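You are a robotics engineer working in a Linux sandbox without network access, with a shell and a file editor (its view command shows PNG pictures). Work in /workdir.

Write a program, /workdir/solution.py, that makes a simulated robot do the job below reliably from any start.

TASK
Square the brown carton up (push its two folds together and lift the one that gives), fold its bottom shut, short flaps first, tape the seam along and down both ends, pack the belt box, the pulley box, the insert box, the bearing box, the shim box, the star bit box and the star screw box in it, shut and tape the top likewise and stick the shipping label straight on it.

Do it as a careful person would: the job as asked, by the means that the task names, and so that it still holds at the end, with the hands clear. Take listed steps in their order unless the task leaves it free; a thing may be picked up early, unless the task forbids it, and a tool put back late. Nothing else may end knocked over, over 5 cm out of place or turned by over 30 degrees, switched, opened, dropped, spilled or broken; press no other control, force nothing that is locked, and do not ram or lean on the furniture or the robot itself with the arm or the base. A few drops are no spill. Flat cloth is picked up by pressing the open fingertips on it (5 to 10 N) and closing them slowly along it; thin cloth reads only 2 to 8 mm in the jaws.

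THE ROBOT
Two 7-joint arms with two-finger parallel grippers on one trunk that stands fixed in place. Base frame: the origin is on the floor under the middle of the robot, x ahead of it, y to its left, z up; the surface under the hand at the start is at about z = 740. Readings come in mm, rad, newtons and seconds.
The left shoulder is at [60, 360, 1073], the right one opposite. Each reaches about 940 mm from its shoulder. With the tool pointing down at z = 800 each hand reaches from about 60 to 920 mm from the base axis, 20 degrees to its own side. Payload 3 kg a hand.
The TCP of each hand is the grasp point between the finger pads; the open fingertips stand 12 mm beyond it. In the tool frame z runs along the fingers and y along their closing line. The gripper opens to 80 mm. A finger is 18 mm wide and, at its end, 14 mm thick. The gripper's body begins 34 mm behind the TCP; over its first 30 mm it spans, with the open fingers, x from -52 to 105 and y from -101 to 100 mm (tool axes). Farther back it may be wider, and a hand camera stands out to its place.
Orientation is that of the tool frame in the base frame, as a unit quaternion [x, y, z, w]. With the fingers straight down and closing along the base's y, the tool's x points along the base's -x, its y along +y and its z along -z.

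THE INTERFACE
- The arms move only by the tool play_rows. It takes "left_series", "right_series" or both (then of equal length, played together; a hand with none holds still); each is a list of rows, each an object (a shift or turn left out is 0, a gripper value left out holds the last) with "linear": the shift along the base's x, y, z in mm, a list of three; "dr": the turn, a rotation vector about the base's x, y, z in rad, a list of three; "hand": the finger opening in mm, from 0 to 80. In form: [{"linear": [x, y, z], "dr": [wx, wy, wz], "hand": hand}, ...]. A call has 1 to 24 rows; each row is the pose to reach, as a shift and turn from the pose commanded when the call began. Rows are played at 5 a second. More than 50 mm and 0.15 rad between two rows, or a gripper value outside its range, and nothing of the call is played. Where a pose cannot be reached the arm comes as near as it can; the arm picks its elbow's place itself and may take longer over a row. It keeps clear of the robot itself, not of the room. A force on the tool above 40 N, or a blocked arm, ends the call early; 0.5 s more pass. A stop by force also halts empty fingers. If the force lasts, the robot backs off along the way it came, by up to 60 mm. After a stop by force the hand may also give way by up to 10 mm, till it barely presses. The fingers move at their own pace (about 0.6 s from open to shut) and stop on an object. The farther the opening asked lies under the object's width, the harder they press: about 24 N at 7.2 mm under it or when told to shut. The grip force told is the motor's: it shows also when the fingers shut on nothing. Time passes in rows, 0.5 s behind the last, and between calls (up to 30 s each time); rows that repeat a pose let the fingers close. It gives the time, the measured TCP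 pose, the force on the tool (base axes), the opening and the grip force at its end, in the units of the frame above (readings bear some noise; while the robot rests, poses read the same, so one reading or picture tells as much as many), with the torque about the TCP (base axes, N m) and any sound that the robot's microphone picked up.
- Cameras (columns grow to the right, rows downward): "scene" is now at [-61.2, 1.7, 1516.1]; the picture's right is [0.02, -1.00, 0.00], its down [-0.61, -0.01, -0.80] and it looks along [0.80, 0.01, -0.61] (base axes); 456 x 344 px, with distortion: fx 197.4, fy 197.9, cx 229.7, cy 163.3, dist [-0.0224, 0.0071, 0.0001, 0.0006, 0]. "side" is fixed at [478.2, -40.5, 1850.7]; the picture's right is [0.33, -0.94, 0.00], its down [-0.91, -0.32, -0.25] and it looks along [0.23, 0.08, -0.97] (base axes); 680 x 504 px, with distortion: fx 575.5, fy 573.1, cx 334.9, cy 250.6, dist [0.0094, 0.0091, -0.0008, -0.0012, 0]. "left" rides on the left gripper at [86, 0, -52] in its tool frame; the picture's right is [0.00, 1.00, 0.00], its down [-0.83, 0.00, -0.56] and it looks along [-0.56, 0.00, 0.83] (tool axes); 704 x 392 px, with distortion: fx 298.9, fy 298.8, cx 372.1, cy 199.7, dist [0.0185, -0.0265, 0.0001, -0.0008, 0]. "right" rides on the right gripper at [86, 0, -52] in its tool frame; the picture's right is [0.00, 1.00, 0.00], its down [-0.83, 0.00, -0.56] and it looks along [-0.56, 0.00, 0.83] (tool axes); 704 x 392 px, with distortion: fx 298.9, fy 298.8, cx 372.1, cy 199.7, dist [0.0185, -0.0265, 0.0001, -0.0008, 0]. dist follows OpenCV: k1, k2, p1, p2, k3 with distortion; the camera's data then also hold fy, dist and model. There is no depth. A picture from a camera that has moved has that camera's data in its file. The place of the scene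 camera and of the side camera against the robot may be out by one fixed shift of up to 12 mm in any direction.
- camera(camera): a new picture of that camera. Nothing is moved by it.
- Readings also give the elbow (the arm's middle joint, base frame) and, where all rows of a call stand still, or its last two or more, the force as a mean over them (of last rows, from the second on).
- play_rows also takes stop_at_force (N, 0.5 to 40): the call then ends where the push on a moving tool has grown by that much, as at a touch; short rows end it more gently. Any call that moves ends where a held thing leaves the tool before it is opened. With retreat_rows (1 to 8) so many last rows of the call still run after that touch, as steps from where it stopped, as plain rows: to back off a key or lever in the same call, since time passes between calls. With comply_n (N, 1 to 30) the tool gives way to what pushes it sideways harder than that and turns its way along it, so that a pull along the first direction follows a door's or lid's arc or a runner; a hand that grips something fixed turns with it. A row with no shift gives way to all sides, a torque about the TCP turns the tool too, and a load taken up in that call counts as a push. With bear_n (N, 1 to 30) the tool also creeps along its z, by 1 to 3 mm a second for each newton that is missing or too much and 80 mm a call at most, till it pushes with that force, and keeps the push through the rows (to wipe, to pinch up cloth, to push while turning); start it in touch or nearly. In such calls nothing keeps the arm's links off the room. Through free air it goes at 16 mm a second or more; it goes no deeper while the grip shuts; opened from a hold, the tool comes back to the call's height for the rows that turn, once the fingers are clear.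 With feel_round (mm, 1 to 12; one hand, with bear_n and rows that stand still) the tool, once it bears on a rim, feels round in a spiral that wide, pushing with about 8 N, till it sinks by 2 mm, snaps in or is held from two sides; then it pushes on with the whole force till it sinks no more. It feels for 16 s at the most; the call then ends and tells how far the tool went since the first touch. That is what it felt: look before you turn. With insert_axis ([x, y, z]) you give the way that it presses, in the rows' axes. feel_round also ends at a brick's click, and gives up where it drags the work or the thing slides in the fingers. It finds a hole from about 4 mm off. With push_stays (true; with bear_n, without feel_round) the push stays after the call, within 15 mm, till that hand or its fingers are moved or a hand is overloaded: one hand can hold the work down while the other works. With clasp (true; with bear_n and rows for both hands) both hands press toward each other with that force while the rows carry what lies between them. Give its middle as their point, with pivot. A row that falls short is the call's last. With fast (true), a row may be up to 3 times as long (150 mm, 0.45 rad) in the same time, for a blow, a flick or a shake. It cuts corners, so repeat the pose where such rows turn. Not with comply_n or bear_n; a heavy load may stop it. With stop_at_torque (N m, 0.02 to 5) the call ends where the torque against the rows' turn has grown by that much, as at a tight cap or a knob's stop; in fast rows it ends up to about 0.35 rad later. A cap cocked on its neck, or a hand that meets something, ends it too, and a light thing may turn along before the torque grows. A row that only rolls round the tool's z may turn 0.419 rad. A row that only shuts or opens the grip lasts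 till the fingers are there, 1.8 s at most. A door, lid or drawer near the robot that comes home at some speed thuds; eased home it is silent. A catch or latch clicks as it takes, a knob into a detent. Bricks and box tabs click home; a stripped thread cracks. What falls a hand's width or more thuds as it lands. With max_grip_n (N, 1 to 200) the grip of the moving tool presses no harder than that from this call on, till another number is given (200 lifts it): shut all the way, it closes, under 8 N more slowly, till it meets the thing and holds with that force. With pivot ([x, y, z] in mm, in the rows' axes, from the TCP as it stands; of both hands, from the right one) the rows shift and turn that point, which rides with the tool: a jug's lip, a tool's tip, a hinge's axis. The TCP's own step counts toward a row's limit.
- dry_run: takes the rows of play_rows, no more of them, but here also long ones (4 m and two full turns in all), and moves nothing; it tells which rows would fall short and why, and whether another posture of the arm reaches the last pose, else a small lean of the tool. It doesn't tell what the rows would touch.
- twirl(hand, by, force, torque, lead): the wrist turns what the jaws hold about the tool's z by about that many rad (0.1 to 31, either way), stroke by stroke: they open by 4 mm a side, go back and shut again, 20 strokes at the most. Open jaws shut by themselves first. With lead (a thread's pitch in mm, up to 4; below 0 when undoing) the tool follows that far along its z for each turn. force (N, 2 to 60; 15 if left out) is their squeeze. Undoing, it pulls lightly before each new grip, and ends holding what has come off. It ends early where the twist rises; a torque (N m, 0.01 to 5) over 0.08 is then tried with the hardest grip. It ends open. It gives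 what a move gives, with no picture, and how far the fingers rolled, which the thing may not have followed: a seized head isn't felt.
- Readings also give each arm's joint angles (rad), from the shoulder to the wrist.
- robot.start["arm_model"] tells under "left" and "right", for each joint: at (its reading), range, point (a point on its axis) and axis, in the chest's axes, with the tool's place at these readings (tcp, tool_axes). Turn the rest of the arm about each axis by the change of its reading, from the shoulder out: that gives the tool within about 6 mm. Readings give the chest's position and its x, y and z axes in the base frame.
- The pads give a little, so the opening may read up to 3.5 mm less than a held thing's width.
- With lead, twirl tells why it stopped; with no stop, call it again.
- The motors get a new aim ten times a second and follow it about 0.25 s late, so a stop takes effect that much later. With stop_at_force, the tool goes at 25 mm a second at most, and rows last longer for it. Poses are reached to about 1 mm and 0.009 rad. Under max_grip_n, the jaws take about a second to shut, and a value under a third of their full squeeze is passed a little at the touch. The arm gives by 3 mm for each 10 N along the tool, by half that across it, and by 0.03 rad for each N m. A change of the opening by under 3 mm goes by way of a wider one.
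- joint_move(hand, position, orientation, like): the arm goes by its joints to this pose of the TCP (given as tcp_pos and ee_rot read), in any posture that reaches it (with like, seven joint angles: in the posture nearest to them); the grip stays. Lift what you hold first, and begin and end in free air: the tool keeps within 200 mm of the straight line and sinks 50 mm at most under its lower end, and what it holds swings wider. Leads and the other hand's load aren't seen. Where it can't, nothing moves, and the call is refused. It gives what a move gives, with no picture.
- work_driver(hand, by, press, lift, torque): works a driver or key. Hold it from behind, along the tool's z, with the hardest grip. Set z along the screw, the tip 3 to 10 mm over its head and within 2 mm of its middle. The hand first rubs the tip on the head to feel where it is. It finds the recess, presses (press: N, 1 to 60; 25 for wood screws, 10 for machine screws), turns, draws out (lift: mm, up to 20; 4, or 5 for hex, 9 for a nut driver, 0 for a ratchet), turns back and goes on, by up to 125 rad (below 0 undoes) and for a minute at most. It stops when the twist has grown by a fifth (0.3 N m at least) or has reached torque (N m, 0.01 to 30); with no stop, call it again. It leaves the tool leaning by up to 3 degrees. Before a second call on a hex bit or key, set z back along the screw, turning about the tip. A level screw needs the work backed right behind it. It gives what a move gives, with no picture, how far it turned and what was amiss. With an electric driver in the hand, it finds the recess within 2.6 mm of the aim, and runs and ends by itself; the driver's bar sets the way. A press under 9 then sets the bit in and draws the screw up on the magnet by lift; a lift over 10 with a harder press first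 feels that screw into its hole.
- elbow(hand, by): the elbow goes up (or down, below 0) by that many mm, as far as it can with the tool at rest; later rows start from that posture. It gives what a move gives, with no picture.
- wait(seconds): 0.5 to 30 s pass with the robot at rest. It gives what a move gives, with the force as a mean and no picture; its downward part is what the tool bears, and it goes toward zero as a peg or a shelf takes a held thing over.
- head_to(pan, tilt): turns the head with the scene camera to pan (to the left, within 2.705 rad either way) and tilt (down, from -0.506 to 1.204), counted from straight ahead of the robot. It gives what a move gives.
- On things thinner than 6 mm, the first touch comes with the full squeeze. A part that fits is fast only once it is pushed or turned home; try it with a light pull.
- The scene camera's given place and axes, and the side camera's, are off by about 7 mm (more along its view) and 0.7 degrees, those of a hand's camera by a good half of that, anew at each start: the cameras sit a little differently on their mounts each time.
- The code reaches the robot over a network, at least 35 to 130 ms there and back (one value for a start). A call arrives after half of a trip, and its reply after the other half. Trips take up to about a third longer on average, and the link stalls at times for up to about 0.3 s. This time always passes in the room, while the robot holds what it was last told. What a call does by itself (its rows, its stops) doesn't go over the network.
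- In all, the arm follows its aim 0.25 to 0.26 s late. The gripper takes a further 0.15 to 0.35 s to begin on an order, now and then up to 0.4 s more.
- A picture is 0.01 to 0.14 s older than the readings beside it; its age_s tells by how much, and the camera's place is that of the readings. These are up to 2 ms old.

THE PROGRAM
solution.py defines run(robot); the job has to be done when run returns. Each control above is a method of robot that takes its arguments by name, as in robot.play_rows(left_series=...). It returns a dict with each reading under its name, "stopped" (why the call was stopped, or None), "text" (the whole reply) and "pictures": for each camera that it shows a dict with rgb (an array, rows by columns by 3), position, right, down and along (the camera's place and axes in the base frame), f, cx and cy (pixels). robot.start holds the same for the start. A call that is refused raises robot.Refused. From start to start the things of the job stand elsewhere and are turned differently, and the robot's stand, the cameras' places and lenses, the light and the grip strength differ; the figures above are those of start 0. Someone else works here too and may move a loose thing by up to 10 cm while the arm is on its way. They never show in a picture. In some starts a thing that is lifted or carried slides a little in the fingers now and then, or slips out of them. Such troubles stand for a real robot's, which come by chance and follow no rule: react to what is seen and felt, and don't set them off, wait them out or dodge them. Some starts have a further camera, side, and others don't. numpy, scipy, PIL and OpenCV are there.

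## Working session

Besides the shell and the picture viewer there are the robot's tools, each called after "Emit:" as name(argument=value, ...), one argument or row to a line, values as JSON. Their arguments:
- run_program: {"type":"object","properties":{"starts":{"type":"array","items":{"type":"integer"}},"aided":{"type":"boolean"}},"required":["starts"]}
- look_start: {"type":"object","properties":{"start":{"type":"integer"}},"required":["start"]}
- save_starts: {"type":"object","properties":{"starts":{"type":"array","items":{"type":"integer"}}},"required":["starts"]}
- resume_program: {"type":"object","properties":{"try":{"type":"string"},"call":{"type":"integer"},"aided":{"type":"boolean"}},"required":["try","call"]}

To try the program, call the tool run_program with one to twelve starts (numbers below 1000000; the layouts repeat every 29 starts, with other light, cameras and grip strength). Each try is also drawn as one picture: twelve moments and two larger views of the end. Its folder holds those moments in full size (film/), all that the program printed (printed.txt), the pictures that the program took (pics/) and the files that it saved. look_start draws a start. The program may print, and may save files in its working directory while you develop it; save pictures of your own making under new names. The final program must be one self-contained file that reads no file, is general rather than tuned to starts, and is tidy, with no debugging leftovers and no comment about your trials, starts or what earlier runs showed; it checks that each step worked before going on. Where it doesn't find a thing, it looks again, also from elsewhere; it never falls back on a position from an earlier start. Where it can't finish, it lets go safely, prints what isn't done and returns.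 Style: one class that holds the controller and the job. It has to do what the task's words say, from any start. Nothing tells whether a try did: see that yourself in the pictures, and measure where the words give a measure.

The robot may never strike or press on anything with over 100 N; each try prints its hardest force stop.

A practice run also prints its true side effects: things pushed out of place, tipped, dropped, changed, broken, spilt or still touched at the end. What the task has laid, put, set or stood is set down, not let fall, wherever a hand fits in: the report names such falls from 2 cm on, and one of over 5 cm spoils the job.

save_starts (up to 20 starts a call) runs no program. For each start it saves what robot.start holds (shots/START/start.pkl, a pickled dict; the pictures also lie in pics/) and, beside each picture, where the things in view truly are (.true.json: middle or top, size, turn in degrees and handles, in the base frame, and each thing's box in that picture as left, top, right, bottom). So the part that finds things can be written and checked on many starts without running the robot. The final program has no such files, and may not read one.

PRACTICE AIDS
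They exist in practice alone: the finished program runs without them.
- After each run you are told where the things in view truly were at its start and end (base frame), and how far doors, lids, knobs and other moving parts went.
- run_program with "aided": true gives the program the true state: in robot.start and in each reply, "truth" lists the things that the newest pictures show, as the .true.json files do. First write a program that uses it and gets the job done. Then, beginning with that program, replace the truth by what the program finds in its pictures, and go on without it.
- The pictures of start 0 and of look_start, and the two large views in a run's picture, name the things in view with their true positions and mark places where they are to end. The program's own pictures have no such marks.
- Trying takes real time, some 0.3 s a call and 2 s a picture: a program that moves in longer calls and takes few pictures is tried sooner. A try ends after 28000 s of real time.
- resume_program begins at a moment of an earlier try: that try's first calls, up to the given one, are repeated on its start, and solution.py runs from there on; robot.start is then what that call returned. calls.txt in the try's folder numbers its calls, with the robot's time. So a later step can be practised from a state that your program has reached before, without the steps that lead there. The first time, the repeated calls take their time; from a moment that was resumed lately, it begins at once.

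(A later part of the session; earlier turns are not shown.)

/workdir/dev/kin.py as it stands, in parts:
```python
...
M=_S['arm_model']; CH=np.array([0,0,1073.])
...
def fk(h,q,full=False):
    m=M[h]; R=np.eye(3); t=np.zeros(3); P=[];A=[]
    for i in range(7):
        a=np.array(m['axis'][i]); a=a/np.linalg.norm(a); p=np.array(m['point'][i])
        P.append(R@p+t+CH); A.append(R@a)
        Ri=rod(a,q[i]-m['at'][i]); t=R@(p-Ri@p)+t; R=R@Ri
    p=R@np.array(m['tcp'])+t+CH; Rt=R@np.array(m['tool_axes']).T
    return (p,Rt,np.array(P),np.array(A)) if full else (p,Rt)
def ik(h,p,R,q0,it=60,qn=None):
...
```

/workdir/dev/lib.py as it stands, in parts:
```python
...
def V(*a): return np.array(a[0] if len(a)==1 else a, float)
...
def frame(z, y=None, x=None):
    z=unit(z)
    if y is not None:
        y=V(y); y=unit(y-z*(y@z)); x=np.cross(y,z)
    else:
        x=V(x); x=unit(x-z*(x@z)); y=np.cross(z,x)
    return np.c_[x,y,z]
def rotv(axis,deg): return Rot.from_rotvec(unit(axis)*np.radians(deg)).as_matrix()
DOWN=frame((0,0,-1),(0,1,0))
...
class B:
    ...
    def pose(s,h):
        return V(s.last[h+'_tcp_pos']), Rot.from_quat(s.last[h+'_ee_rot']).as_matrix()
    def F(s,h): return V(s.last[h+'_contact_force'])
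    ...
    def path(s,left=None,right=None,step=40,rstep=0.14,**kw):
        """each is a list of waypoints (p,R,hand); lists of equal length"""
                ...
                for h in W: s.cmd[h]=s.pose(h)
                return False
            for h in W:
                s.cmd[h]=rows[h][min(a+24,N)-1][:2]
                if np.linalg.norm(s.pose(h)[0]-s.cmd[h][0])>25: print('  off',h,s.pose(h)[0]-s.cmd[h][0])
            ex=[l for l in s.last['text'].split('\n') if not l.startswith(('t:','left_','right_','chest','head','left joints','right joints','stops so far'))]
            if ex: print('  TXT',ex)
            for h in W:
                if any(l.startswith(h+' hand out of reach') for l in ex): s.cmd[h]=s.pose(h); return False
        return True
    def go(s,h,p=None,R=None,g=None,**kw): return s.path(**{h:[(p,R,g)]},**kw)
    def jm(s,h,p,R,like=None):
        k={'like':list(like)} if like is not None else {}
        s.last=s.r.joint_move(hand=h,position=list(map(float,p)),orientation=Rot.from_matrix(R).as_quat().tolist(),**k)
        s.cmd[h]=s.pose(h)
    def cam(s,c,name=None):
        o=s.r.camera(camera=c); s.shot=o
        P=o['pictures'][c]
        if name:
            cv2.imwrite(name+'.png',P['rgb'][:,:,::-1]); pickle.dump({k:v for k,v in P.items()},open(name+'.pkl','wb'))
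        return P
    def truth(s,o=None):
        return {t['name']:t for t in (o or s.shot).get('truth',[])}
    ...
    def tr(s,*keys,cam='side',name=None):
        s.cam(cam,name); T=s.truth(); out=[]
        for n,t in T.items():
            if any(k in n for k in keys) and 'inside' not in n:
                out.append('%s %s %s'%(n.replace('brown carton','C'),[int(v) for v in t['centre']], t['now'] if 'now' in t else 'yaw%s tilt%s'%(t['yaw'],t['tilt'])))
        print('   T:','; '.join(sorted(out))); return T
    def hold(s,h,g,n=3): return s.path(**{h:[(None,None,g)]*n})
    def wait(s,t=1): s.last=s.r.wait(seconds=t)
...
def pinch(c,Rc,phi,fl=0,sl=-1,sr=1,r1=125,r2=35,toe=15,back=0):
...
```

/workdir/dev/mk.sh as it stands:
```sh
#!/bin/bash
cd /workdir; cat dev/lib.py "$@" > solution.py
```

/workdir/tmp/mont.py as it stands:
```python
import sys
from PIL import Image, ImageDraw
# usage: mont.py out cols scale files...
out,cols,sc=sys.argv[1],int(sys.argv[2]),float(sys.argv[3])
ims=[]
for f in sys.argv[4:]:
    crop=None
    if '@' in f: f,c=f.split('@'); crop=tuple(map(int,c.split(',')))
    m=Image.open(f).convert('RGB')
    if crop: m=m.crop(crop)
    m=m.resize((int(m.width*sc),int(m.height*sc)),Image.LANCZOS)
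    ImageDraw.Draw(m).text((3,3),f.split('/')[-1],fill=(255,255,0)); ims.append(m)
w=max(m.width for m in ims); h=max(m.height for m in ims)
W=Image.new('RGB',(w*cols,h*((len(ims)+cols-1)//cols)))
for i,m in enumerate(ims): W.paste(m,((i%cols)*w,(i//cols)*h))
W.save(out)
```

```bash
cd /workdir; cat >> dev/kin.py <<'EOF'
def manifold(h,p,R,n=40,seed=0):
    lim=np.array(M[h]['range']); rs=np.random.RandomState(seed); out=[]
    for i in range(n):
        q0=lim[:,0]+(lim[:,1]-lim[:,0])*rs.uniform(0.1,0.9,7); q0[0]=rs.uniform(-1.2,1.5); q0[1]=rs.uniform(0,1.5); q0[2]=rs.uniform(-1.5,1.5)
        q,e,m=ik(h,np.array(p,float),R,q0,30,qn=None if False else q0)
        if e<1 and m>0.1 and q[1]>-0.3 and abs(q[2])<2.0 and all(np.abs(q-o[1]).max()>0.25 for o in out): out.append((m,q,fk(h,q,True)[2][3]))
    return sorted(out,key=lambda a:a[2][1])
def track(h,poses,q,k=5,null=True):
    out=[]
    for A,B_ in zip(poses,poses[1:]):
        rv=Rot.from_matrix(B_[1]@A[1].T).as_rotvec()
        for f in np.linspace(1/k,1,k): q,er,m=ik(h,A[0]+(B_[0]-A[0])*f,Rot.from_rotvec(rv*f).as_matrix()@A[1],q,18 if null else 8)
        out.append((er,m,q))
    return out
EOF
cat > tmp/k3.py <<'EOF'
import sys; sys.path.insert(0,'dev')
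from lib import *
from kin import *
np.set_printoptions(precision=2)
R0=np.c_[-Y,X,Z]
seq=[pinch(V(606,8,767),R0,16.6,back=45),pinch(V(606,8,767),R0,16.6),pinch(V(606,20,860),R0,60,10),pinch(V(606,20,860),R0,90,10),pinch(V(606,20,860),R0,135,0),pinch(V(666,20,820),R0,90,5)]
for h,i in (('left',0),('right',1)):
    P=[s[i] for s in seq]; print(h,P[0][0])
    for m,q,e in manifold(h,*P[0],n=60):
        T=track(h,P,q,null=False)
        print(q,e.round(),' '.join('%.0f/%.2f'%(a,b) for a,b,c in T),T[-2][2])
EOF
time python3 tmp/k3.py
```

```text
left [453.53  86.55 778.25]
[ 1.75  1.01 -0.62  2.48 -2.11  1.3  -0.84] [  52.   53. 1184.] 0/0.65 0/0.35 0/0.36 0/0.45 0/0.60 [ 1.42  0.56 -0.55  2.59 -2.    1.48  0.87]
[ 1.43  0.86 -0.39  2.5  -2.25  1.52 -0.97] [ 131.   78. 1222.] 0/0.53 0/0.26 0/0.34 0/0.43 0/0.48 [ 1.08  0.49 -0.24  2.6  -2.08  1.63  0.8 ]
[ 1.16  0.79 -0.19  2.53 -2.37  1.67 -1.08] [ 188.  108. 1237.] 0/0.42 0/0.18 0/0.32 0/0.42 0/0.37 [ 0.78  0.47  0.03  2.62 -2.16  1.73  0.75]
[ 0.81  0.77  0.06  2.55 -2.52  1.81 -1.22] [ 248.  154. 1243.] 0/0.27 0/0.09 0/0.19 0/0.40 0/0.22 [ 0.37  0.5   0.39  2.63 -2.27  1.88  0.66]
[ 0.47  0.81  0.29  2.57 -2.72  1.92 -1.39] [ 301.  210. 1235.] 0/0.09 4/0.00 0/0.03 0/0.36 0/0.04 [-0.08  0.66  0.75  2.67 -2.5   2.06  0.48]
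[-0.52  1.33  0.71  2.56  2.63  1.88 -2.21] [ 366.  474. 1087.] 0/0.18 0/0.26 0/0.31 3/0.00 0/0.27 [-1.04  1.73  0.9   2.64  2.32  1.92 -0.67]
[-0.81  1.61  0.74  2.52  2.36  1.66 -2.46] [ 316.  550. 1001.] 0/0.12 0/0.13 0/0.00 3/0.00 0/0.27 [-1.04  1.73  0.9   2.64  2.32  1.92 -0.67]
right [453.53 -70.55 755.75]
[-0.63  1.46  0.78  2.53  2.67  1.71  0.26] [ 353. -501. 1048.] 0/0.14 10/0.00 10/0.00 0/0.00 1/0.00 [-0.86  1.7   1.02  2.62  2.86  1.98 -2.12]
[ 0.6   0.76  0.21  2.52 -2.63  1.68  1.23] [ 278. -189. 1246.] 0/0.18 0/0.17 0/0.27 0/0.53 0/0.32 [ 0.91  0.47 -0.1   2.51 -2.1   1.26 -0.93]
[ 0.96  0.75 -0.05  2.5  -2.48  1.56  1.38] [ 222. -137. 1249.] 0/0.32 0/0.24 0/0.32 0/0.55 0/0.39 [ 1.29  0.53 -0.46  2.49 -2.03  1.11 -0.85]
[ 1.57  0.9  -0.52  2.45 -2.26  1.26  1.64] [ 100.  -68. 1215.] 0/0.44 0/0.40 0/0.40 0/0.53 0/0.49 [ 2.06  1.19 -1.15  2.42 -1.79  0.38 -0.57]
real	0m2.749s
user	0m2.214s
sys	0m0.248s
```

```bash
cd /workdir; python3 - <<'EOF'
s=open('dev/lib.py').read()
s=s.replace("""    def hold(s,h,g,n=3)""","""    def q(s,h): return np.round(s.last[h+'_joint angles'],2).tolist()
    def tq(s,tag,t=0.5,q=False):
        s.wait(t); o=s.last
        print(tag,'t%.0f'%o['t'],*['%s dp%s F%s g%.1f'%(h[0],s.pose(h)[0]-s.cmd[h][0],V(o[h+'_mean force']),o[h+'_finger_gap']) for h in ('left','right')],o.get('sound',''),*([s.q('left'),s.q('right')] if q else []))
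    def both(s,L,R,**k): return s.path(left=[L],right=[R],**k)
    def grip(s,g,n=3): return s.path(left=[(None,None,g)]*n,right=[(None,None,g)]*n)
    def hold(s,h,g,n=3)""")
s=s.replace("""                if any(l.startswith(h+' hand out of reach') for l in ex): s.cmd[h]=s.pose(h); return False
""","""                if any(l.startswith(h+' hand out of reach') for l in ex): print(s.q('left'),s.q('right')); raise SystemExit('reach')
""")
open('dev/lib.py','w').write(s)
EOF
cat > dev/e9.py <<'EOF'
def run(robot):
    b=B(robot); R0=np.c_[-Y,X,Z]; phi=16.6
    c=V(606,85-80*np.cos(np.radians(phi)),743.6+80*np.sin(np.radians(phi)))
    L,R=pinch(c,R0,phi,back=50)
    b.both(((450,300,980),None,18),((450,-300,980),None,18))
    b.jm('left',L[0]+V(-10,60,80),L[1],like=[1.16,0.79,-0.19,2.53,-2.37,1.67,-1.08]); b.tq('jl',q=True)
    b.jm('right',R[0]+V(-10,-60,80),R[1],like=[0.96,0.75,-0.05,2.5,-2.48,1.56,1.38]); b.tq('jr',q=True)
    b.both(L,R); b.tq('pre',q=True)
    b.both(*pinch(c,R0,phi),stop_at_force=4); b.tq('in',q=True)
    b.grip(0); b.tq('grip')
    def to(c,ph,fl,**k): return b.both(*pinch(V(c),R0,ph,fl),step=25,rstep=0.1,**k)
    for ph,z,fl in ((25,790,0),(40,820,5),(60,845,10),(90,850,10),(110,850,5),(137,850,0)): to((606,20,z),ph,fl)
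    b.tq('135',q=True); b.tr('left wall')
    to((636,20,850),110,5); to((666,20,840),88,5); to((666,20,815),88,5,stop_at_force=3); b.tq('down',q=True); b.tr('carton')
    b.grip(24)
    b.both(*[(b.cmd[h][0]-b.cmd[h][1][:,2]*45,None) for h in ('left','right')],step=15)
    b.both(*[(b.cmd[h][0]+V(-60,s*100,100),None) for h,s in (('left',1),('right',-1))]); b.tq('away',q=True)
    b.tr('carton',name='s0'); b.cam('scene','c0')
EOF
dev/mk.sh dev/e9.py
```

```text
(no output)
```

Emit:
resume_program(
  try="013_start5",
  call=37,
  aided=true,
)

```text
start 5: the program ran to its end; ended at 90 s after 30 calls; force stops 0; side effects: none; picture: runs/022_start5/film.png
truly, at the start (base frame, mm): brown carton middle [725.0, 130.0, 742.0], turned -90.0 degrees; belt box middle [710.0, 320.0, 754.0], turned -92.0 degrees; brown carton inside top [680.0, 130.0, 823.0], turned -90.0 degrees; pulley box middle [800.0, 310.0, 755.0], turned -86.0 degrees; insert box middle [625.0, 315.0, 751.0], turned -87.0 degrees; bearing box middle [640.0, 415.0, 754.0], turned -95.0 degrees; shim box middle [885.0, 340.0, 750.0], turned -88.0 degrees; star bit box middle [805.0, 415.0, 750.0], turned -94.0 degrees; star screw box middle [725.0, 420.0, 751.0], turned -84.0 degrees; shipping label middle [845.0, -380.0, 815.0], turned -90.0 degrees; brown carton back bottom flap middle [634.0, -30.0, 751.0], turned to 0.0 degrees (shut 90.0, open 0.0); brown carton back wall middle [725.0, -30.0, 751.0], turned to 178.0 degrees (shut 90.0, open 0.0); brown carton front bottom flap middle [634.0, 130.0, 742.0], turned to 0.0 degrees (shut 90.0, open 0.0); brown carton left bottom flap middle [638.0, 160.0, 748.0], turned to 0.0 degrees (shut 90.0, open 0.0); brown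 carton left wall middle [725.0, 160.0, 748.0], turned to 2.0 degrees (shut 90.0, open 0.0); red tape gun middle [744.0, -241.0, 769.0], turned 2.0 degrees
truly, at the end (base frame, mm): brown carton middle [668.0, 22.0, 742.0], turned -92.0 degrees; belt box middle [710.0, 320.0, 754.0], turned -92.0 degrees; brown carton inside top [623.0, 23.0, 823.0], turned -92.0 degrees; pulley box middle [800.0, 310.0, 755.0], turned -86.0 degrees; insert box middle [625.0, 315.0, 751.0], turned -87.0 degrees; bearing box middle [640.0, 415.0, 754.0], turned -95.0 degrees; shim box middle [885.0, 340.0, 750.0], turned -88.0 degrees; star bit box middle [805.0, 415.0, 750.0], turned -94.0 degrees; star screw box middle [725.0, 420.0, 751.0], turned -84.0 degrees; shipping label middle [845.0, -380.0, 815.0], turned -90.0 degrees; brown carton right bottom flap middle [576.0, -104.0, 821.0], turned to -1.2 degrees (shut 90.0, open 0.0); brown carton left bottom flap middle [583.0, 121.0, 823.0], turned to -1.5 degrees (shut 90.0, open 0.0); brown carton back bottom flap middle [575.0, -8.0, 902.0], turned to -0.1 degrees (shut 90.0, open 0.0); brown carton right wall middle [663.0, -106.0, 822.0], turned to 78.3 degrees (shut 90.0, open 0.0); brown carton left wall middle [671.0, 117.0, 822.0], turned to 78.3 degrees (shut 90.0, open 0.0); brown carton back wall middle [667.0, -10.0, 902.0], turned to 101.7 degrees (shut 90.0, open 0.0)
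truly, parts that move: brown carton back bottom flap turns from 90 (shut) to 0 (open) degrees: 0 at the start, -0.1 to 0 on the way, -0.1 at the end; brown carton back wall turns from 90 (shut) to 0 (open) degrees: 178 at the start, 45 to 178 on the way, 101.7 at the end; brown carton front bottom flap turns from 90 (shut) to 0 (open) degrees: 0 at the start, -0.2 to 1.3 on the way, 1.2 at the end; brown carton left bottom flap turns from 90 (shut) to 0 (open) degrees: 0 at the start, -9.5 to 0.4 on the way, -1.5 at the end; brown carton left wall turns from 90 (shut) to 0 (open) degrees: 2 at the start, 2 to 135 on the way, 78.3 at the end; brown carton left top flap turns from 90 (shut) to 0 (open) degrees: 0 at the start, 0 to 0 on the way, 0 at the end; brown carton front top flap turns from 90 (shut) to 0 (open) degrees: 0 at the start, 0 to 0 on the way, 0 at the end; brown carton back top flap turns from 90 (shut) to 0 (open) degrees: 0 at the start, 0 to 0 on the way, 0 at the end
jl t52 l dp[0.2 0.2 0. ] F[ 0.2 -0.1  0. ] g18.1 r dp[ 0.7 -0.4 -0.3] F[-0.1  0.1  0.1] g18.0  [1.17, 0.49, -0.31, 2.82, -2.49, 1.67, -1.09] [-2.09, 0.58, 2.14, 2.68, -0.42, 0.82, -1.15]
jr t60 l dp[0.2 0.2 0. ] F[ 0.2 -0.3 -0.1] g18.1 r dp[0.1 0.  0. ] F[-0.1 -0.1  0. ] g18.0  [1.17, 0.49, -0.31, 2.82, -2.49, 1.67, -1.09] [1.17, 0.46, -0.31, 2.78, -2.52, 1.48, 1.44]
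pre t62 l dp[ 1.8  3.3 -0.1] F[-0.1 -0.   0. ] g18.1 r dp[-0.8  1.8  1.4] F[-0.   0.1 -0.1] g18.0  [1.13, 0.79, -0.17, 2.54, -2.38, 1.69, -1.08] [1.15, 0.76, -0.18, 2.5, -2.4, 1.48, 1.45]
in t67 l dp[-0.8  2.6 -1.1] F[-0.1 -0.1  0. ] g18.1 r dp[-0.1  0.4  1.4] F[ 0.  -0.1 -0.2] g18.0  [1.09, 0.8, -0.23, 2.44, -2.46, 1.61, -1.11] [1.09, 0.8, -0.23, 2.38, -2.48, 1.41, 1.43]
grip t69 l dp[-0.8  2.8 -1.1] F[0.  0.5 0.3] g3.0 r dp[-0.1  0.3  1.3] F[-0.1 -0.8 -0.1] g3.2 
135 t78 l dp[-1.4 -1.7 -1. ] F[-0.3 -4.  -3.9] g2.9 r dp[0.4 1.3 2.1] F[0.3 3.8 2.8] g3.2  [0.73, 0.51, 0.08, 2.6, -2.16, 1.77, 0.78] [1.51, 0.63, -0.65, 2.46, -1.96, 0.99, -0.82]
   T: C left wall [610, 132, 849] 135.0
down t84 l dp[-0.1  0.   0.1] F[ 0.1  0.1 -0.5] g2.9 r dp[ 0.1  0.1 -0.1] F[-0.7 -0.7  4.2] g3.2  [0.84, 0.64, -0.17, 2.48, -2.52, 1.76, 0.03] [1.23, 0.74, -0.52, 2.29, -2.45, 0.96, 0.2]
   T: C [672, 22, 743] yaw-90.0 tilt1; C back bottom flap [580, 17, 906] -0.1; C front bottom flap [581, 22, 744] 1.3; C left bottom flap [584, 135, 826] -4.4; C left wall [672, 131, 827] 88.7; C right bottom flap [584, -95, 823] -4.4; C right wall [671, -93, 824] 88.7
away t90 l dp[-0.1  1.  -3.3] F[ 0.1 -0.1 -0.1] g23.9 r dp[-3.6  1.3 -1.7] F[-0.1  0.2 -0.1] g24.0  [0.86, 0.18, -0.3, 3.01, -2.65, 1.84, 0.03] [1.33, 0.06, -0.75, 2.89, -2.63, 1.11, -0.03]
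   T: C [668, 22, 742] yaw-92.0 tilt0; C back bottom flap [575, -8, 902] -0.1; C back wall [667, -10, 902] 101.7; C left bottom flap [583, 121, 823] -1.5; C left wall [671, 117, 822] 78.3; C right bottom flap [576, -104, 821] -1.2; C right wall [663, -106, 822] 78.3
```

```bash
cd /workdir; sed -n '54,62p' runs/022_start5/calls.txt; cat > dev/e10.py <<'EOF'
def run(robot):
    b=B(robot); R0=np.c_[-Y,X,Z]
    def to(c,R,ph,fl,**k): return b.both(*pinch(V(c),R,ph,fl),step=25,rstep=0.07,**k)
    b.wait(20)
    to((606,20,850),R0,110,5); to((606,20,860),R0,90,2)
    for a in (15,30,45,60,75,90): to((606+a*0.6,20,860+a*0.5),rotv(Y,a)@R0,90,2); print(a,b.q('left'),b.q('right'))
    R1=rotv(Y,90)@R0
    to((660,20,880),R1,90,2)
    to((660,20,860),R1,90,2,stop_at_force=3); b.tq('down'); b.tr('carton')
    b.grip(30)
    b.both(*[(b.cmd[h][0]+V(0,0,60),None) for h in ('left','right')],step=15)
    b.both(*[(b.cmd[h][0]+V(0,s*100,30),None) for h,s in (('left',1),('right',-1))])
    b.tr('carton',name='s0'); b.cam('scene','sc')
EOF
dev/mk.sh dev/e10.py
```

```text
54 77.3 s play_rows
55 78.4 s wait
56 78.4 s camera
57 80.0 s play_rows
58 81.5 s play_rows
59 83.1 s play_rows
60 84.2 s wait
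61 84.2 s camera
62 86.2 s play_rows
```

Emit:
resume_program(
  try="022_start5",
  call=55,
  aided=true,
)

```text
start 5: the program ran to its end; ended at 119 s after 18 calls; force stops 0; side effects: none; picture: runs/023_start5/film.png
truly, at the start (base frame, mm): brown carton middle [725.0, 130.0, 742.0], turned -90.0 degrees; belt box middle [710.0, 320.0, 754.0], turned -92.0 degrees; brown carton inside top [680.0, 130.0, 823.0], turned -90.0 degrees; pulley box middle [800.0, 310.0, 755.0], turned -86.0 degrees; insert box middle [625.0, 315.0, 751.0], turned -87.0 degrees; bearing box middle [640.0, 415.0, 754.0], turned -95.0 degrees; shim box middle [885.0, 340.0, 750.0], turned -88.0 degrees; star bit box middle [805.0, 415.0, 750.0], turned -94.0 degrees; star screw box middle [725.0, 420.0, 751.0], turned -84.0 degrees; shipping label middle [845.0, -380.0, 815.0], turned -90.0 degrees; brown carton back bottom flap middle [634.0, -30.0, 751.0], turned to 0.0 degrees (shut 90.0, open 0.0); brown carton back wall middle [725.0, -30.0, 751.0], turned to 178.0 degrees (shut 90.0, open 0.0); brown carton front bottom flap middle [634.0, 130.0, 742.0], turned to 0.0 degrees (shut 90.0, open 0.0); brown carton left bottom flap middle [638.0, 160.0, 748.0], turned to 0.0 degrees (shut 90.0, open 0.0); brown carton left wall middle [725.0, 160.0, 748.0], turned to 2.0 degrees (shut 90.0, open 0.0); red tape gun middle [744.0, -241.0, 769.0], turned 2.0 degrees
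truly, at the end (base frame, mm): brown carton middle [591.0, 18.0, 871.0], turned -90.0 degrees; belt box middle [710.0, 320.0, 754.0], turned -92.0 degrees; brown carton inside top [673.0, 18.0, 916.0], turned -90.0 degrees; pulley box middle [800.0, 310.0, 755.0], turned -86.0 degrees; insert box middle [625.0, 315.0, 751.0], turned -87.0 degrees; bearing box middle [640.0, 415.0, 754.0], turned -95.0 degrees; shim box middle [885.0, 340.0, 750.0], turned -88.0 degrees; star bit box middle [805.0, 415.0, 750.0], turned -94.0 degrees; star screw box middle [725.0, 420.0, 751.0], turned -84.0 degrees; shipping label middle [845.0, -380.0, 815.0], turned -90.0 degrees; brown carton right bottom flap middle [672.0, -93.0, 959.0], turned to -1.3 degrees (shut 90.0, open 0.0); brown carton left bottom flap middle [674.0, 132.0, 959.0], turned to -1.3 degrees (shut 90.0, open 0.0); brown carton right wall middle [673.0, -92.0, 871.0], turned to 91.5 degrees (shut 90.0, open 0.0); brown carton left wall middle [674.0, 132.0, 871.0], turned to 91.5 degrees (shut 90.0, open 0.0); brown carton front bottom flap middle [591.0, 18.0, 963.0], turned to -0.2 degrees (shut 90.0, open 0.0); brown carton back bottom flap middle [755.0, 21.0, 963.0], turned to -0.1 degrees (shut 90.0, open 0.0)
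truly, parts that move: brown carton back bottom flap turns from 90 (shut) to 0 (open) degrees: 0 at the start, -0.1 to 0 on the way, -0.1 at the end; brown carton back wall turns from 90 (shut) to 0 (open) degrees: 178 at the start, 163.3 to 178 on the way, 163.6 at the end; brown carton front bottom flap turns from 90 (shut) to 0 (open) degrees: 0 at the start, -0.2 to 0.1 on the way, -0.2 at the end; brown carton left bottom flap turns from 90 (shut) to 0 (open) degrees: 0 at the start, -9.5 to 0.4 on the way, -1.3 at the end; brown carton left wall turns from 90 (shut) to 0 (open) degrees: 2 at the start, 2 to 135 on the way, 91.5 at the end; brown carton right wall turns from 90 (shut) to 0 (open) degrees: 16.6 at the start, 16.6 to 135 on the way, 91.5 at the end; brown carton right bottom flap turns from 90 (shut) to 0 (open) degrees: -0 at the start, -9.3 to 0.8 on the way, -1.3 at the end; brown carton back top flap turns from 90 (shut) to 0 (open) degrees: 0 at the start, 0 to 0 on the way, 0 at the end
15 [0.8, 0.17, -0.13, 2.67, -2.48, 1.32, -0.14] [1.3, 0.35, -0.62, 2.47, -2.33, 0.63, -0.15]
30 [0.72, 0.04, -0.18, 2.55, -2.48, 0.84, -0.3] [1.29, 0.26, -0.77, 2.39, -2.09, 0.25, -0.54]
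45 [0.65, 0.05, -0.24, 2.35, -2.27, 0.42, -0.59] [1.2, 0.15, -0.75, 2.47, -1.02, 0.12, -1.71]
60 [0.59, 0.13, -0.31, 2.23, -1.49, 0.14, -1.4] [0.96, 0.09, -0.45, 2.36, -0.15, 0.45, -2.52]
75 [0.38, 0.19, -0.04, 2.15, -0.41, 0.31, -2.43] [0.86, 0.2, -0.41, 2.05, 0.14, 0.89, -2.79]
90 [0.28, 0.34, 0.07, 1.84, -0.11, 0.71, -2.71] [0.77, 0.43, -0.43, 1.64, 0.3, 1.36, -2.91]
down t114 l dp[-0.2  0.3  0. ] F[-0.2 -2.1 -0.2] g3.3 r dp[0.1 0.3 0. ] F[0.3 1.6 0.8] g3.1 
   T: C [586, 18, 871] yaw-91.0 tilt87; C back bottom flap [745, 20, 970] -0.1; C front bottom flap [581, 18, 963] -0.2; C left bottom flap [666, 133, 962] -2.6; C left wall [670, 131, 875] 92.1; C right bottom flap [661, -95, 962] -2.4; C right wall [665, -93, 875] 92.1
   T: C [591, 18, 871] yaw-90.0 tilt90; C back bottom flap [755, 21, 963] -0.1; C front bottom flap [591, 18, 963] -0.2; C left bottom flap [674, 132, 959] -1.3; C left wall [674, 132, 871] 91.5; C right bottom flap [672, -93, 959] -1.3; C right wall [673, -92, 871] 91.5
```

```bash
cd /workdir; cat >> dev/lib.py <<'EOF'
def flap_push(hinge,u,al,be,r,xdir,half=14,off=0):
    """closed fingers on the outer face of a flap folded by al; u inward; be = dip of the tool"""
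    a,b_=np.radians(al),np.radians(be)
    e=u*np.sin(a)+Z*np.cos(a); m=-u*np.cos(a)+Z*np.sin(a)
    f=u*np.cos(b_)-Z*np.sin(b_); p=u*np.sin(b_)+Z*np.cos(b_)
    T=V(hinge)+r*e+3.6*m+half*p*np.clip((al-be)/10,-1,1)
    return T-12*f+off*V(xdir), frame(f,x=xdir)
EOF
cat > dev/e11.py <<'EOF'
def run(robot):
    b=B(robot); c=V(673,19.5,918)
    def P(al,be,r): return flap_push(c+110*Y,-Y,al,be,r,X,off=25),flap_push(c-110*Y,Y,al,be,r,-X,off=25)
    L,R=P(-25,40,45)
    b.both((L[0]+V(0,40,90),None,0),(R[0]+V(0,-40,90),None,0))
    b.go('right',None,rotv(Z,-90)@DOWN); b.go('right',None,DOWN); 
    b.both((L[0]+V(0,20,50),L[1]),(R[0]+V(0,-20,50),R[1])); b.both(L,R); b.tq('pre',q=True)
    def back(al,be):
        for a in (al-30,al-60): b.both(*P(a,min(be,55),30),step=10)
        b.tr('left bottom','right bottom','left wall')
    for al,be,r in ((0,40,45),(30,42,40),(60,50,35),(90,58,30),(110,62,28),(125,65,27),(140,67,26)):
        b.both(*P(al,be,r),step=8,rstep=0.07); b.tq('al%d'%al); b.tr('left bottom','right bottom',name='s%d'%al)
        if al==90: back(al,be)
    b.cam('scene','sc'); b.wait(5)
    b.both(*P(100,62,28),step=8); b.both(*P(60,50,30),step=8); b.tr('carton',name='rel')
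    b.both(*[(b.cmd[h][0]+V(0,s*100,100),None) for h,s in (('left',1),('right',-1))]); b.wait(10); b.tr('bottom',name='rel2')
EOF
dev/mk.sh dev/e11.py; tail -3 runs/023_start5/calls.txt
```

```text
71 118.4 s play_rows
72 118.4 s camera
73 118.5 s camera
```

Emit:
resume_program(
  try="023_start5",
  call=71,
  aided=true,
)

```text
start 5: the program crashed; ended at 126 s after 3 calls; force stops 0; side effects: none; picture: runs/024_start5/film.png
truly, at the start (base frame, mm): brown carton middle [725.0, 130.0, 742.0], turned -90.0 degrees; belt box middle [710.0, 320.0, 754.0], turned -92.0 degrees; brown carton inside top [680.0, 130.0, 823.0], turned -90.0 degrees; pulley box middle [800.0, 310.0, 755.0], turned -86.0 degrees; insert box middle [625.0, 315.0, 751.0], turned -87.0 degrees; bearing box middle [640.0, 415.0, 754.0], turned -95.0 degrees; shim box middle [885.0, 340.0, 750.0], turned -88.0 degrees; star bit box middle [805.0, 415.0, 750.0], turned -94.0 degrees; star screw box middle [725.0, 420.0, 751.0], turned -84.0 degrees; shipping label middle [845.0, -380.0, 815.0], turned -90.0 degrees; brown carton back bottom flap middle [634.0, -30.0, 751.0], turned to 0.0 degrees (shut 90.0, open 0.0); brown carton back wall middle [725.0, -30.0, 751.0], turned to 178.0 degrees (shut 90.0, open 0.0); brown carton front bottom flap middle [634.0, 130.0, 742.0], turned to 0.0 degrees (shut 90.0, open 0.0); brown carton left bottom flap middle [638.0, 160.0, 748.0], turned to 0.0 degrees (shut 90.0, open 0.0); brown carton left wall middle [725.0, 160.0, 748.0], turned to 2.0 degrees (shut 90.0, open 0.0); red tape gun middle [744.0, -241.0, 769.0], turned 2.0 degrees
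truly, at the end (base frame, mm): brown carton middle [591.0, 18.0, 871.0], turned -90.0 degrees; belt box middle [710.0, 320.0, 754.0], turned -92.0 degrees; brown carton inside top [673.0, 18.0, 916.0], turned -90.0 degrees; pulley box middle [800.0, 310.0, 755.0], turned -86.0 degrees; insert box middle [625.0, 315.0, 751.0], turned -87.0 degrees; bearing box middle [640.0, 415.0, 754.0], turned -95.0 degrees; shim box middle [885.0, 340.0, 750.0], turned -88.0 degrees; star bit box middle [805.0, 415.0, 750.0], turned -94.0 degrees; star screw box middle [725.0, 420.0, 751.0], turned -84.0 degrees; shipping label middle [845.0, -380.0, 815.0], turned -90.0 degrees; brown carton left bottom flap middle [674.0, 132.0, 959.0], turned to -1.3 degrees (shut 90.0, open 0.0); brown carton right bottom flap middle [672.0, -93.0, 959.0], turned to -1.3 degrees (shut 90.0, open 0.0); brown carton left wall middle [674.0, 132.0, 871.0], turned to 91.5 degrees (shut 90.0, open 0.0); brown carton right wall middle [673.0, -92.0, 871.0], turned to 91.5 degrees (shut 90.0, open 0.0); brown carton back bottom flap middle [755.0, 21.0, 963.0], turned to -0.1 degrees (shut 90.0, open 0.0); brown carton front bottom flap middle [591.0, 18.0, 963.0], turned to -0.2 degrees (shut 90.0, open 0.0)
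truly, parts that move: brown carton back bottom flap turns from 90 (shut) to 0 (open) degrees: 0 at the start, -0.1 to 0 on the way, -0.1 at the end; brown carton back wall turns from 90 (shut) to 0 (open) degrees: 178 at the start, 178 to 178 on the way, 178 at the end; brown carton front bottom flap turns from 90 (shut) to 0 (open) degrees: 0 at the start, -0.2 to 0 on the way, -0.2 at the end; brown carton left bottom flap turns from 90 (shut) to 0 (open) degrees: 0 at the start, -5.3 to 0 on the way, -1.3 at the end; brown carton left wall turns from 90 (shut) to 0 (open) degrees: 2 at the start, 2 to 135 on the way, 91.5 at the end; brown carton right bottom flap turns from 90 (shut) to 0 (open) degrees: 0.1 at the start, -5.6 to 0.1 on the way, -1.3 at the end; brown carton right wall turns from 90 (shut) to 0 (open) degrees: 135 at the start, 91.1 to 135 on the way, 91.5 at the end
  TXT ['right hand out of reach, approached as far as the arm can: row 1 (row 1: joint 7 at its end (1 is at the shoulder); short by 1.0 mm and 0.122 rad)']
[0.17, 0.22, 0.07, 1.93, -0.07, 0.72, -2.84] [-0.7, 1.6, 1.98, 1.72, -1.53, 1.99, -3.64]
reach
```

```bash
cd /workdir; sed -i "s/b.go('right',None,rotv(Z,-90)@DOWN)/b.go('right',None,rotv(Z,90)@DOWN)/" dev/e11.py; dev/mk.sh dev/e11.py
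```

```text
(no output)
```

Emit:
resume_program(
  try="023_start5",
  call=71,
  aided=true,
)

```text
start 5: the program ran to its end; ended at 168 s after 38 calls; force stops 0; side effects: none; picture: runs/025_start5/film.png
truly, at the start (base frame, mm): brown carton middle [725.0, 130.0, 742.0], turned -90.0 degrees; belt box middle [710.0, 320.0, 754.0], turned -92.0 degrees; brown carton inside top [680.0, 130.0, 823.0], turned -90.0 degrees; pulley box middle [800.0, 310.0, 755.0], turned -86.0 degrees; insert box middle [625.0, 315.0, 751.0], turned -87.0 degrees; bearing box middle [640.0, 415.0, 754.0], turned -95.0 degrees; shim box middle [885.0, 340.0, 750.0], turned -88.0 degrees; star bit box middle [805.0, 415.0, 750.0], turned -94.0 degrees; star screw box middle [725.0, 420.0, 751.0], turned -84.0 degrees; shipping label middle [845.0, -380.0, 815.0], turned -90.0 degrees; brown carton back bottom flap middle [634.0, -30.0, 751.0], turned to 0.0 degrees (shut 90.0, open 0.0); brown carton back wall middle [725.0, -30.0, 751.0], turned to 178.0 degrees (shut 90.0, open 0.0); brown carton front bottom flap middle [634.0, 130.0, 742.0], turned to 0.0 degrees (shut 90.0, open 0.0); brown carton left bottom flap middle [638.0, 160.0, 748.0], turned to 0.0 degrees (shut 90.0, open 0.0); brown carton left wall middle [725.0, 160.0, 748.0], turned to 2.0 degrees (shut 90.0, open 0.0); red tape gun middle [744.0, -241.0, 769.0], turned 2.0 degrees
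truly, at the end (base frame, mm): brown carton middle [593.0, 16.0, 871.0], turned -98.0 degrees; belt box middle [710.0, 320.0, 754.0], turned -92.0 degrees; brown carton inside top [674.0, 4.0, 916.0], turned -98.0 degrees; pulley box middle [800.0, 310.0, 755.0], turned -86.0 degrees; insert box middle [625.0, 315.0, 751.0], turned -87.0 degrees; bearing box middle [640.0, 415.0, 754.0], turned -95.0 degrees; shim box middle [885.0, 340.0, 750.0], turned -88.0 degrees; star bit box middle [805.0, 415.0, 750.0], turned -94.0 degrees; star screw box middle [725.0, 420.0, 751.0], turned -84.0 degrees; shipping label middle [845.0, -380.0, 815.0], turned -90.0 degrees; brown carton right bottom flap middle [664.0, -83.0, 946.0], turned to 46.5 degrees (shut 90.0, open 0.0); brown carton left bottom flap middle [684.0, 83.0, 949.0], turned to 41.5 degrees (shut 90.0, open 0.0); brown carton right wall middle [658.0, -112.0, 871.0], turned to 86.3 degrees (shut 90.0, open 0.0); brown carton left wall middle [690.0, 110.0, 871.0], turned to 86.3 degrees (shut 90.0, open 0.0); brown carton back bottom flap middle [756.0, -18.0, 963.0], turned to -3.6 degrees (shut 90.0, open 0.0); brown carton front bottom flap middle [592.0, 16.0, 963.0], turned to -1.5 degrees (shut 90.0, open 0.0)
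truly, parts that move: brown carton back bottom flap turns from 90 (shut) to 0 (open) degrees: 0 at the start, -15.8 to 0 on the way, -3.6 at the end; brown carton back wall turns from 90 (shut) to 0 (open) degrees: 178 at the start, 178 to 178 on the way, 178 at the end; brown carton front bottom flap turns from 90 (shut) to 0 (open) degrees: 0 at the start, -13.8 to 0 on the way, -1.5 at the end; brown carton left bottom flap turns from 90 (shut) to 0 (open) degrees: 0 at the start, -1.3 to 72.7 on the way, 41.5 at the end; brown carton left wall turns from 90 (shut) to 0 (open) degrees: 2 at the start, 2 to 91.5 on the way, 86.3 at the end; brown carton right bottom flap turns from 90 (shut) to 0 (open) degrees: -1.3 at the start, -1.3 to 86.1 on the way, 46.5 at the end; brown carton right wall turns from 90 (shut) to 0 (open) degrees: 91.5 at the start, 78.3 to 91.5 on the way, 86.3 at the end
pre t130 l dp[-0.5 -2.5 -2.8] F[-0.3 -0.1 -0.1] g0.1 r dp[0.3 0.2 4.2] F[ 0.1 -0.1 -0.1] g0.0  [-0.14, 0.51, 0.29, 1.8, 0.92, 0.97, -3.62] [0.75, 0.45, -0.63, 1.96, 1.32, 1.17, -0.63]
al0 t132 l dp[-0.8 -1.7 -4.2] F[0.2 0.1 0.3] g0.1 r dp[ 1.2 -0.9  2.5] F[-0.2  0.2  0.2] g0.0 
   T: C left bottom flap [674, 130, 959] 0.2; C right bottom flap [673, -94, 959] 0.3
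al30 t134 l dp[ 0.4 -0.9 -0.1] F[-1.6  4.   7.6] g0.1 r dp[ 1.1 -3.3  5.7] F[ 2.3 -3.5  7.2] g0.0 
   T: C left bottom flap [674, 111, 954] 27.3; C right bottom flap [673, -78, 956] 22.5
al60 t137 l dp[ 3.2  6.3 -1. ] F[ 3.4 12.9  1.1] g0.1 r dp[ 1.2 -7.9  4. ] F[ -3.  -12.2   1.9] g0.0 
   T: C left bottom flap [678, 98, 947] 45.4; C right bottom flap [671, -68, 945] 48.0
al90 t139 l dp[ 3.6  2.9 10.9] F[ 2.   6.9 21.4] g0.1 r dp[ 3.  -4.8 13.9] F[-1.9 -8.  20.3] g0.0 
   T: C left bottom flap [679, 92, 940] 58.0; C right bottom flap [673, -63, 938] 60.9
   T: C left bottom flap [683, 105, 954] 28.8; C left wall [686, 124, 871] 84.9; C right bottom flap [668, -77, 953] 31.5
al110 t144 l dp[ 5.6 16.6  8.3] F[ 4.3 30.5 15.5] g0.1 r dp[  4.6 -16.1  11.7] F[ -3.4 -26.2  16.3] g0.0 
   T: C left bottom flap [688, 85, 935] 66.2; C right bottom flap [672, -62, 930] 73.6
al125 t146 l dp[ 5.9 12.9 14.1] F[ 3.8 22.8 24.8] g0.1 r dp[  4.5 -12.4  17. ] F[ -3.4 -19.1  25.2] g0.0 
   T: C left bottom flap [688, 84, 932] 69.9; C right bottom flap [672, -62, 928] 75.5
al140 t148 l dp[ 5.6  8.4 19.3] F[ 1.9 13.8 36.2] g0.1 r dp[ 4.  -7.7 21.6] F[-0.7 -8.2 32. ] g0.0 
   T: C left bottom flap [688, 84, 931] 70.8; C right bottom flap [672, -61, 927] 76.7
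   T: C [593, 16, 871] yaw-98.0 tilt90; C back bottom flap [756, -18, 963] -3.6; C front bottom flap [592, 16, 963] -1.5; C left bottom flap [684, 83, 949] 41.5; C left wall [690, 110, 871] 86.3; C right bottom flap [665, -76, 936] 64.1; C right wall [658, -112, 871] 86.3
   T: C back bottom flap [756, -18, 963] -3.6; C front bottom flap [592, 16, 963] -1.5; C left bottom flap [684, 83, 949] 41.5; C right bottom flap [664, -83, 946] 46.5
```

```bash
cd /workdir/runs/025_start5; python3 ../../tmp/mont.py ../../tmp/a.png 3 2.4 s0.png@190,140,410,360 s30.png@190,140,410,360 s60.png@190,140,410,360 s90.png@190,140,410,360 s140.png@190,140,410,360 sc.png@120,60,340,280
```

```text
(no output)
```

View /workdir/tmp/a.png

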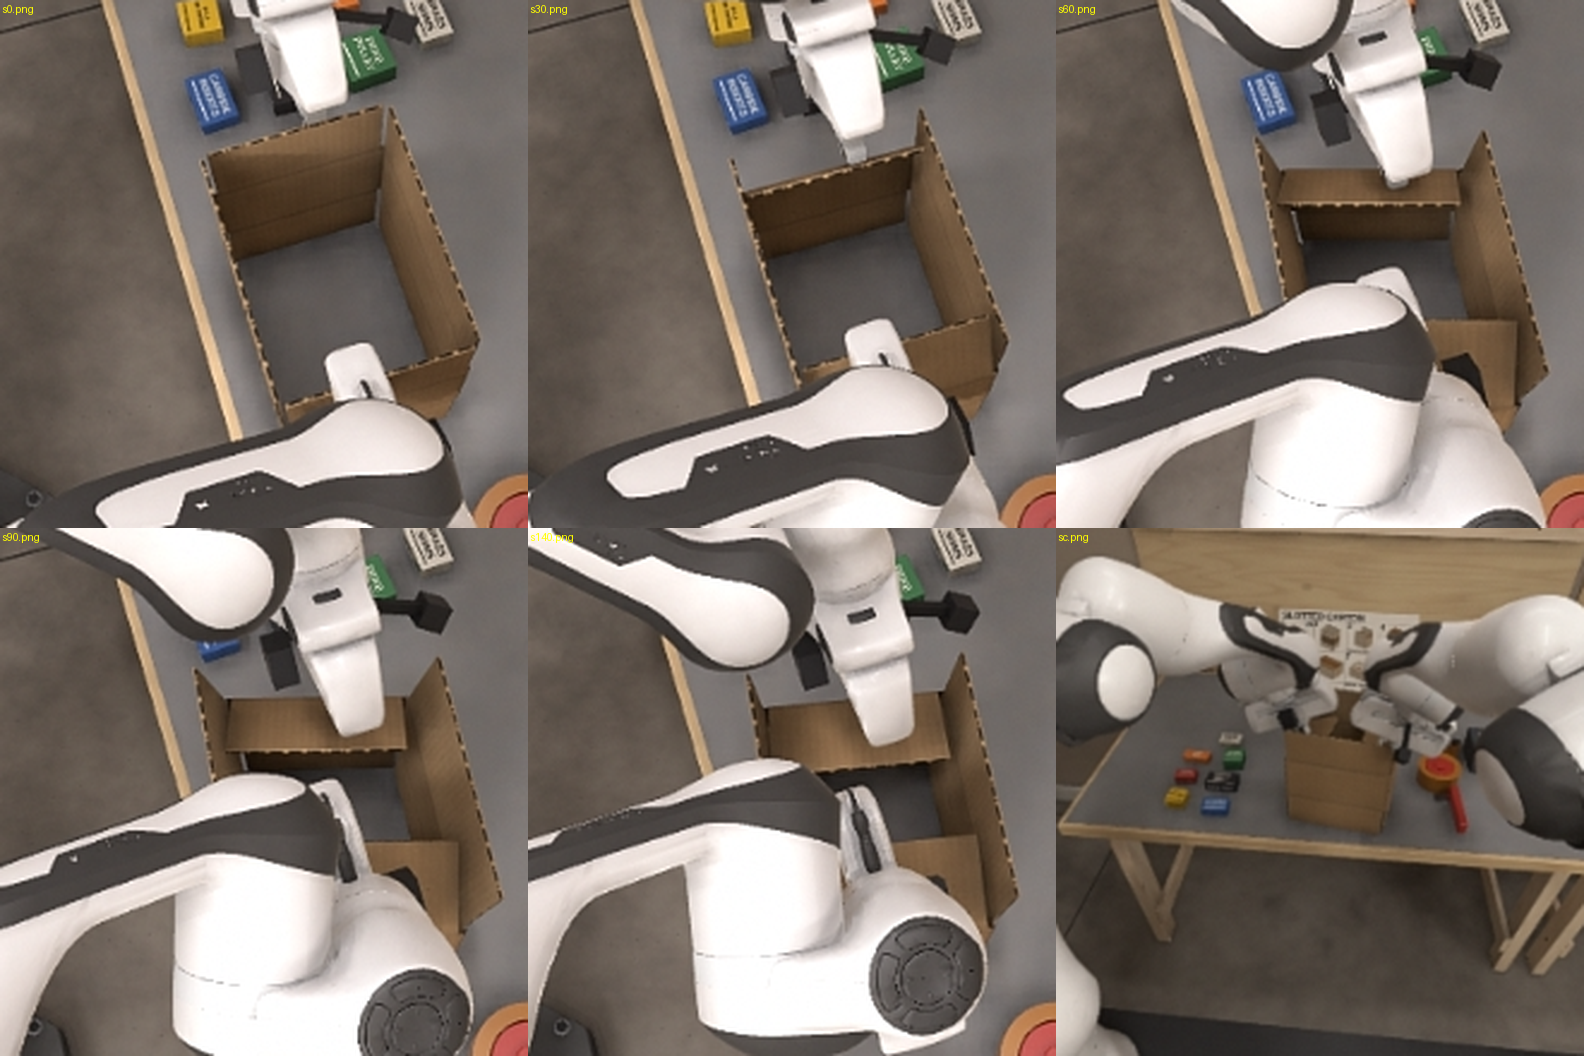

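```bash
cd /workdir; sed -n '56,68p' runs/023_start5/calls.txt; cat >> dev/lib.py <<'EOF'
def fpush(hinge,u,al,r,be,xdir,th=3.6,half=9):
    """finger on the face of a flap turned by al toward u; tool dips by be toward u"""
    a,b_=np.radians(al),np.radians(be)
    e=u*np.sin(a)+Z*np.cos(a); m=-u*np.cos(a)+Z*np.sin(a)
    f=u*np.cos(b_)-Z*np.sin(b_); p=u*np.sin(b_)+Z*np.cos(b_)
    T=V(hinge)+r*e+th*m+half*p*np.clip((al-be)/20,-1,1)
    return T-12*f, frame(f,x=xdir)
def ydown(yaw): return rotv(Z,yaw)@DOWN
EOF
cat > dev/e12.py <<'EOF'
def run(robot):
    b=B(robot); R0=np.c_[-Y,X,Z]; R1=rotv(Y,90)@R0
    def to(c,R,ph,fl,**k): return b.both(*pinch(V(c),R,ph,fl),step=25,rstep=0.07,**k)
    R2=rotv(Z,40)@R1
    to((645,20,900),rotv(Z,20)@R1,90,2); to((632,14,890),R2,90,2); print(b.q('left'),b.q('right'))
    to((632,14,880),R2,90,2); to((632,14,860),R2,90,2,stop_at_force=3)
    b.grip(30)
    b.both(*[(b.cmd[h][0]+V(0,0,70),None) for h in ('left','right')],step=15)
    b.both(((600,250,1090),ydown(-140),0),((600,-250,1090),ydown(100),0))
    b.go('right',None,ydown(40))
    T=b.tr('carton',name='s0'); k=T['brown carton inside']; print(k,T['brown carton left wall'])
EOF
dev/mk.sh dev/e12.py
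```

```text
56 98.9 s wait
57 100.9 s play_rows
58 102.7 s play_rows
59 104.1 s play_rows
60 105.5 s play_rows
61 107.0 s play_rows
62 108.5 s play_rows
63 110.1 s play_rows
64 111.5 s play_rows
65 112.2 s play_rows
66 113.2 s play_rows
67 114.2 s wait
68 114.3 s camera
```

```bash
cd /workdir; cat >> dev/lib.py <<'EOF'
def cpose(b,name=None):
    T=b.tr('wall','flap',name=name); k=T['brown carton inside']; w=T.get('brown carton left wall') or T.get('brown carton right wall')
    t=rotv(Z,k['yaw'])@X
    if t[0]-t[1]<0: t=-t
    print('   c',k['top'],k['yaw'])
    return V(k['top'][0],k['top'][1],0),t,np.cross(Z,t)
def flaps(b,tag,name=None):
    b.cam('side',name); T=b.truth(); k=T.get('brown carton inside',{})
    print(tag,' '.join('%s%s:%s'%(n.split()[2][0],n.split()[3][0],t['now']) for n,t in sorted(T.items()) if 'now' in t),k.get('top'),k.get('yaw'),'| L',b.F('left'),b.pose('left')[0]-b.cmd['left'][0],'R',b.F('right'),b.pose('right')[0]-b.cmd['right'][0],b.last.get('sound',''))
EOF
cat >> dev/e12.py <<'EOF'
    c,t,s=cpose(b); top=921.5
    def flare(al,r=62): return fpush(c+80*s+top*Z,s,al,r,90,s,th=0),fpush(c-80*s+top*Z,-s,al,r,90,-s,th=0)
    L,R=flare(-8)
    L=(L[0]+s*0,L[1])
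    b.both((L[0]+Z*80+s*40,L[1]),(R[0]+Z*80-s*40,R[1])); b.both((L[0]+Z*40,L[1]),(R[0]+Z*40,R[1])); b.tq('pre',q=True)
    b.both(L,R,stop_at_force=4)
    for al in (0,15,30,45): b.both(*flare(al),step=8); flaps(b,'fl%d'%al)
    b.both(*flare(10)); L,R=flare(0)
    b.both((L[0]+Z*60,L[1]),(R[0]+Z*60,R[1])); flaps(b,'rel','s1')
    b.both((c-150*t+1060*Z+V(0,60,0),rotv(Z,-50)@DOWN),(c+150*t+1060*Z+V(-40,-60,0),ydown(130)))
    c,t,s=cpose(b)
    def short(al,r=62,be=68): return fpush(c-110*t+(top-3.5)*Z,t,al,r,be,-t),fpush(c+110*t+(top-3.5)*Z,-t,al,r,be,t)
    L,R=short(-15)
    b.both((L[0]+Z*60,L[1]),(R[0]+Z*60,R[1])); b.both(L,R); b.tq('pre',q=True)
    for al in (0,15,30,45,60,72): b.both(*short(al,r=60),step=8); flaps(b,'sh%d'%al)
    b.cam('scene','sc')
    b.both(*short(45)); b.both(*short(20)); L,R=short(10); b.both((L[0]+Z*60,L[1]),(R[0]+Z*60,R[1])); flaps(b,'rel','s2')
    b.both(((560,300,1090),None),((680,-150,1090),ydown(40)))
    c,t,s=cpose(b)
EOF
dev/mk.sh dev/e12.py
```

```text
(no output)
```

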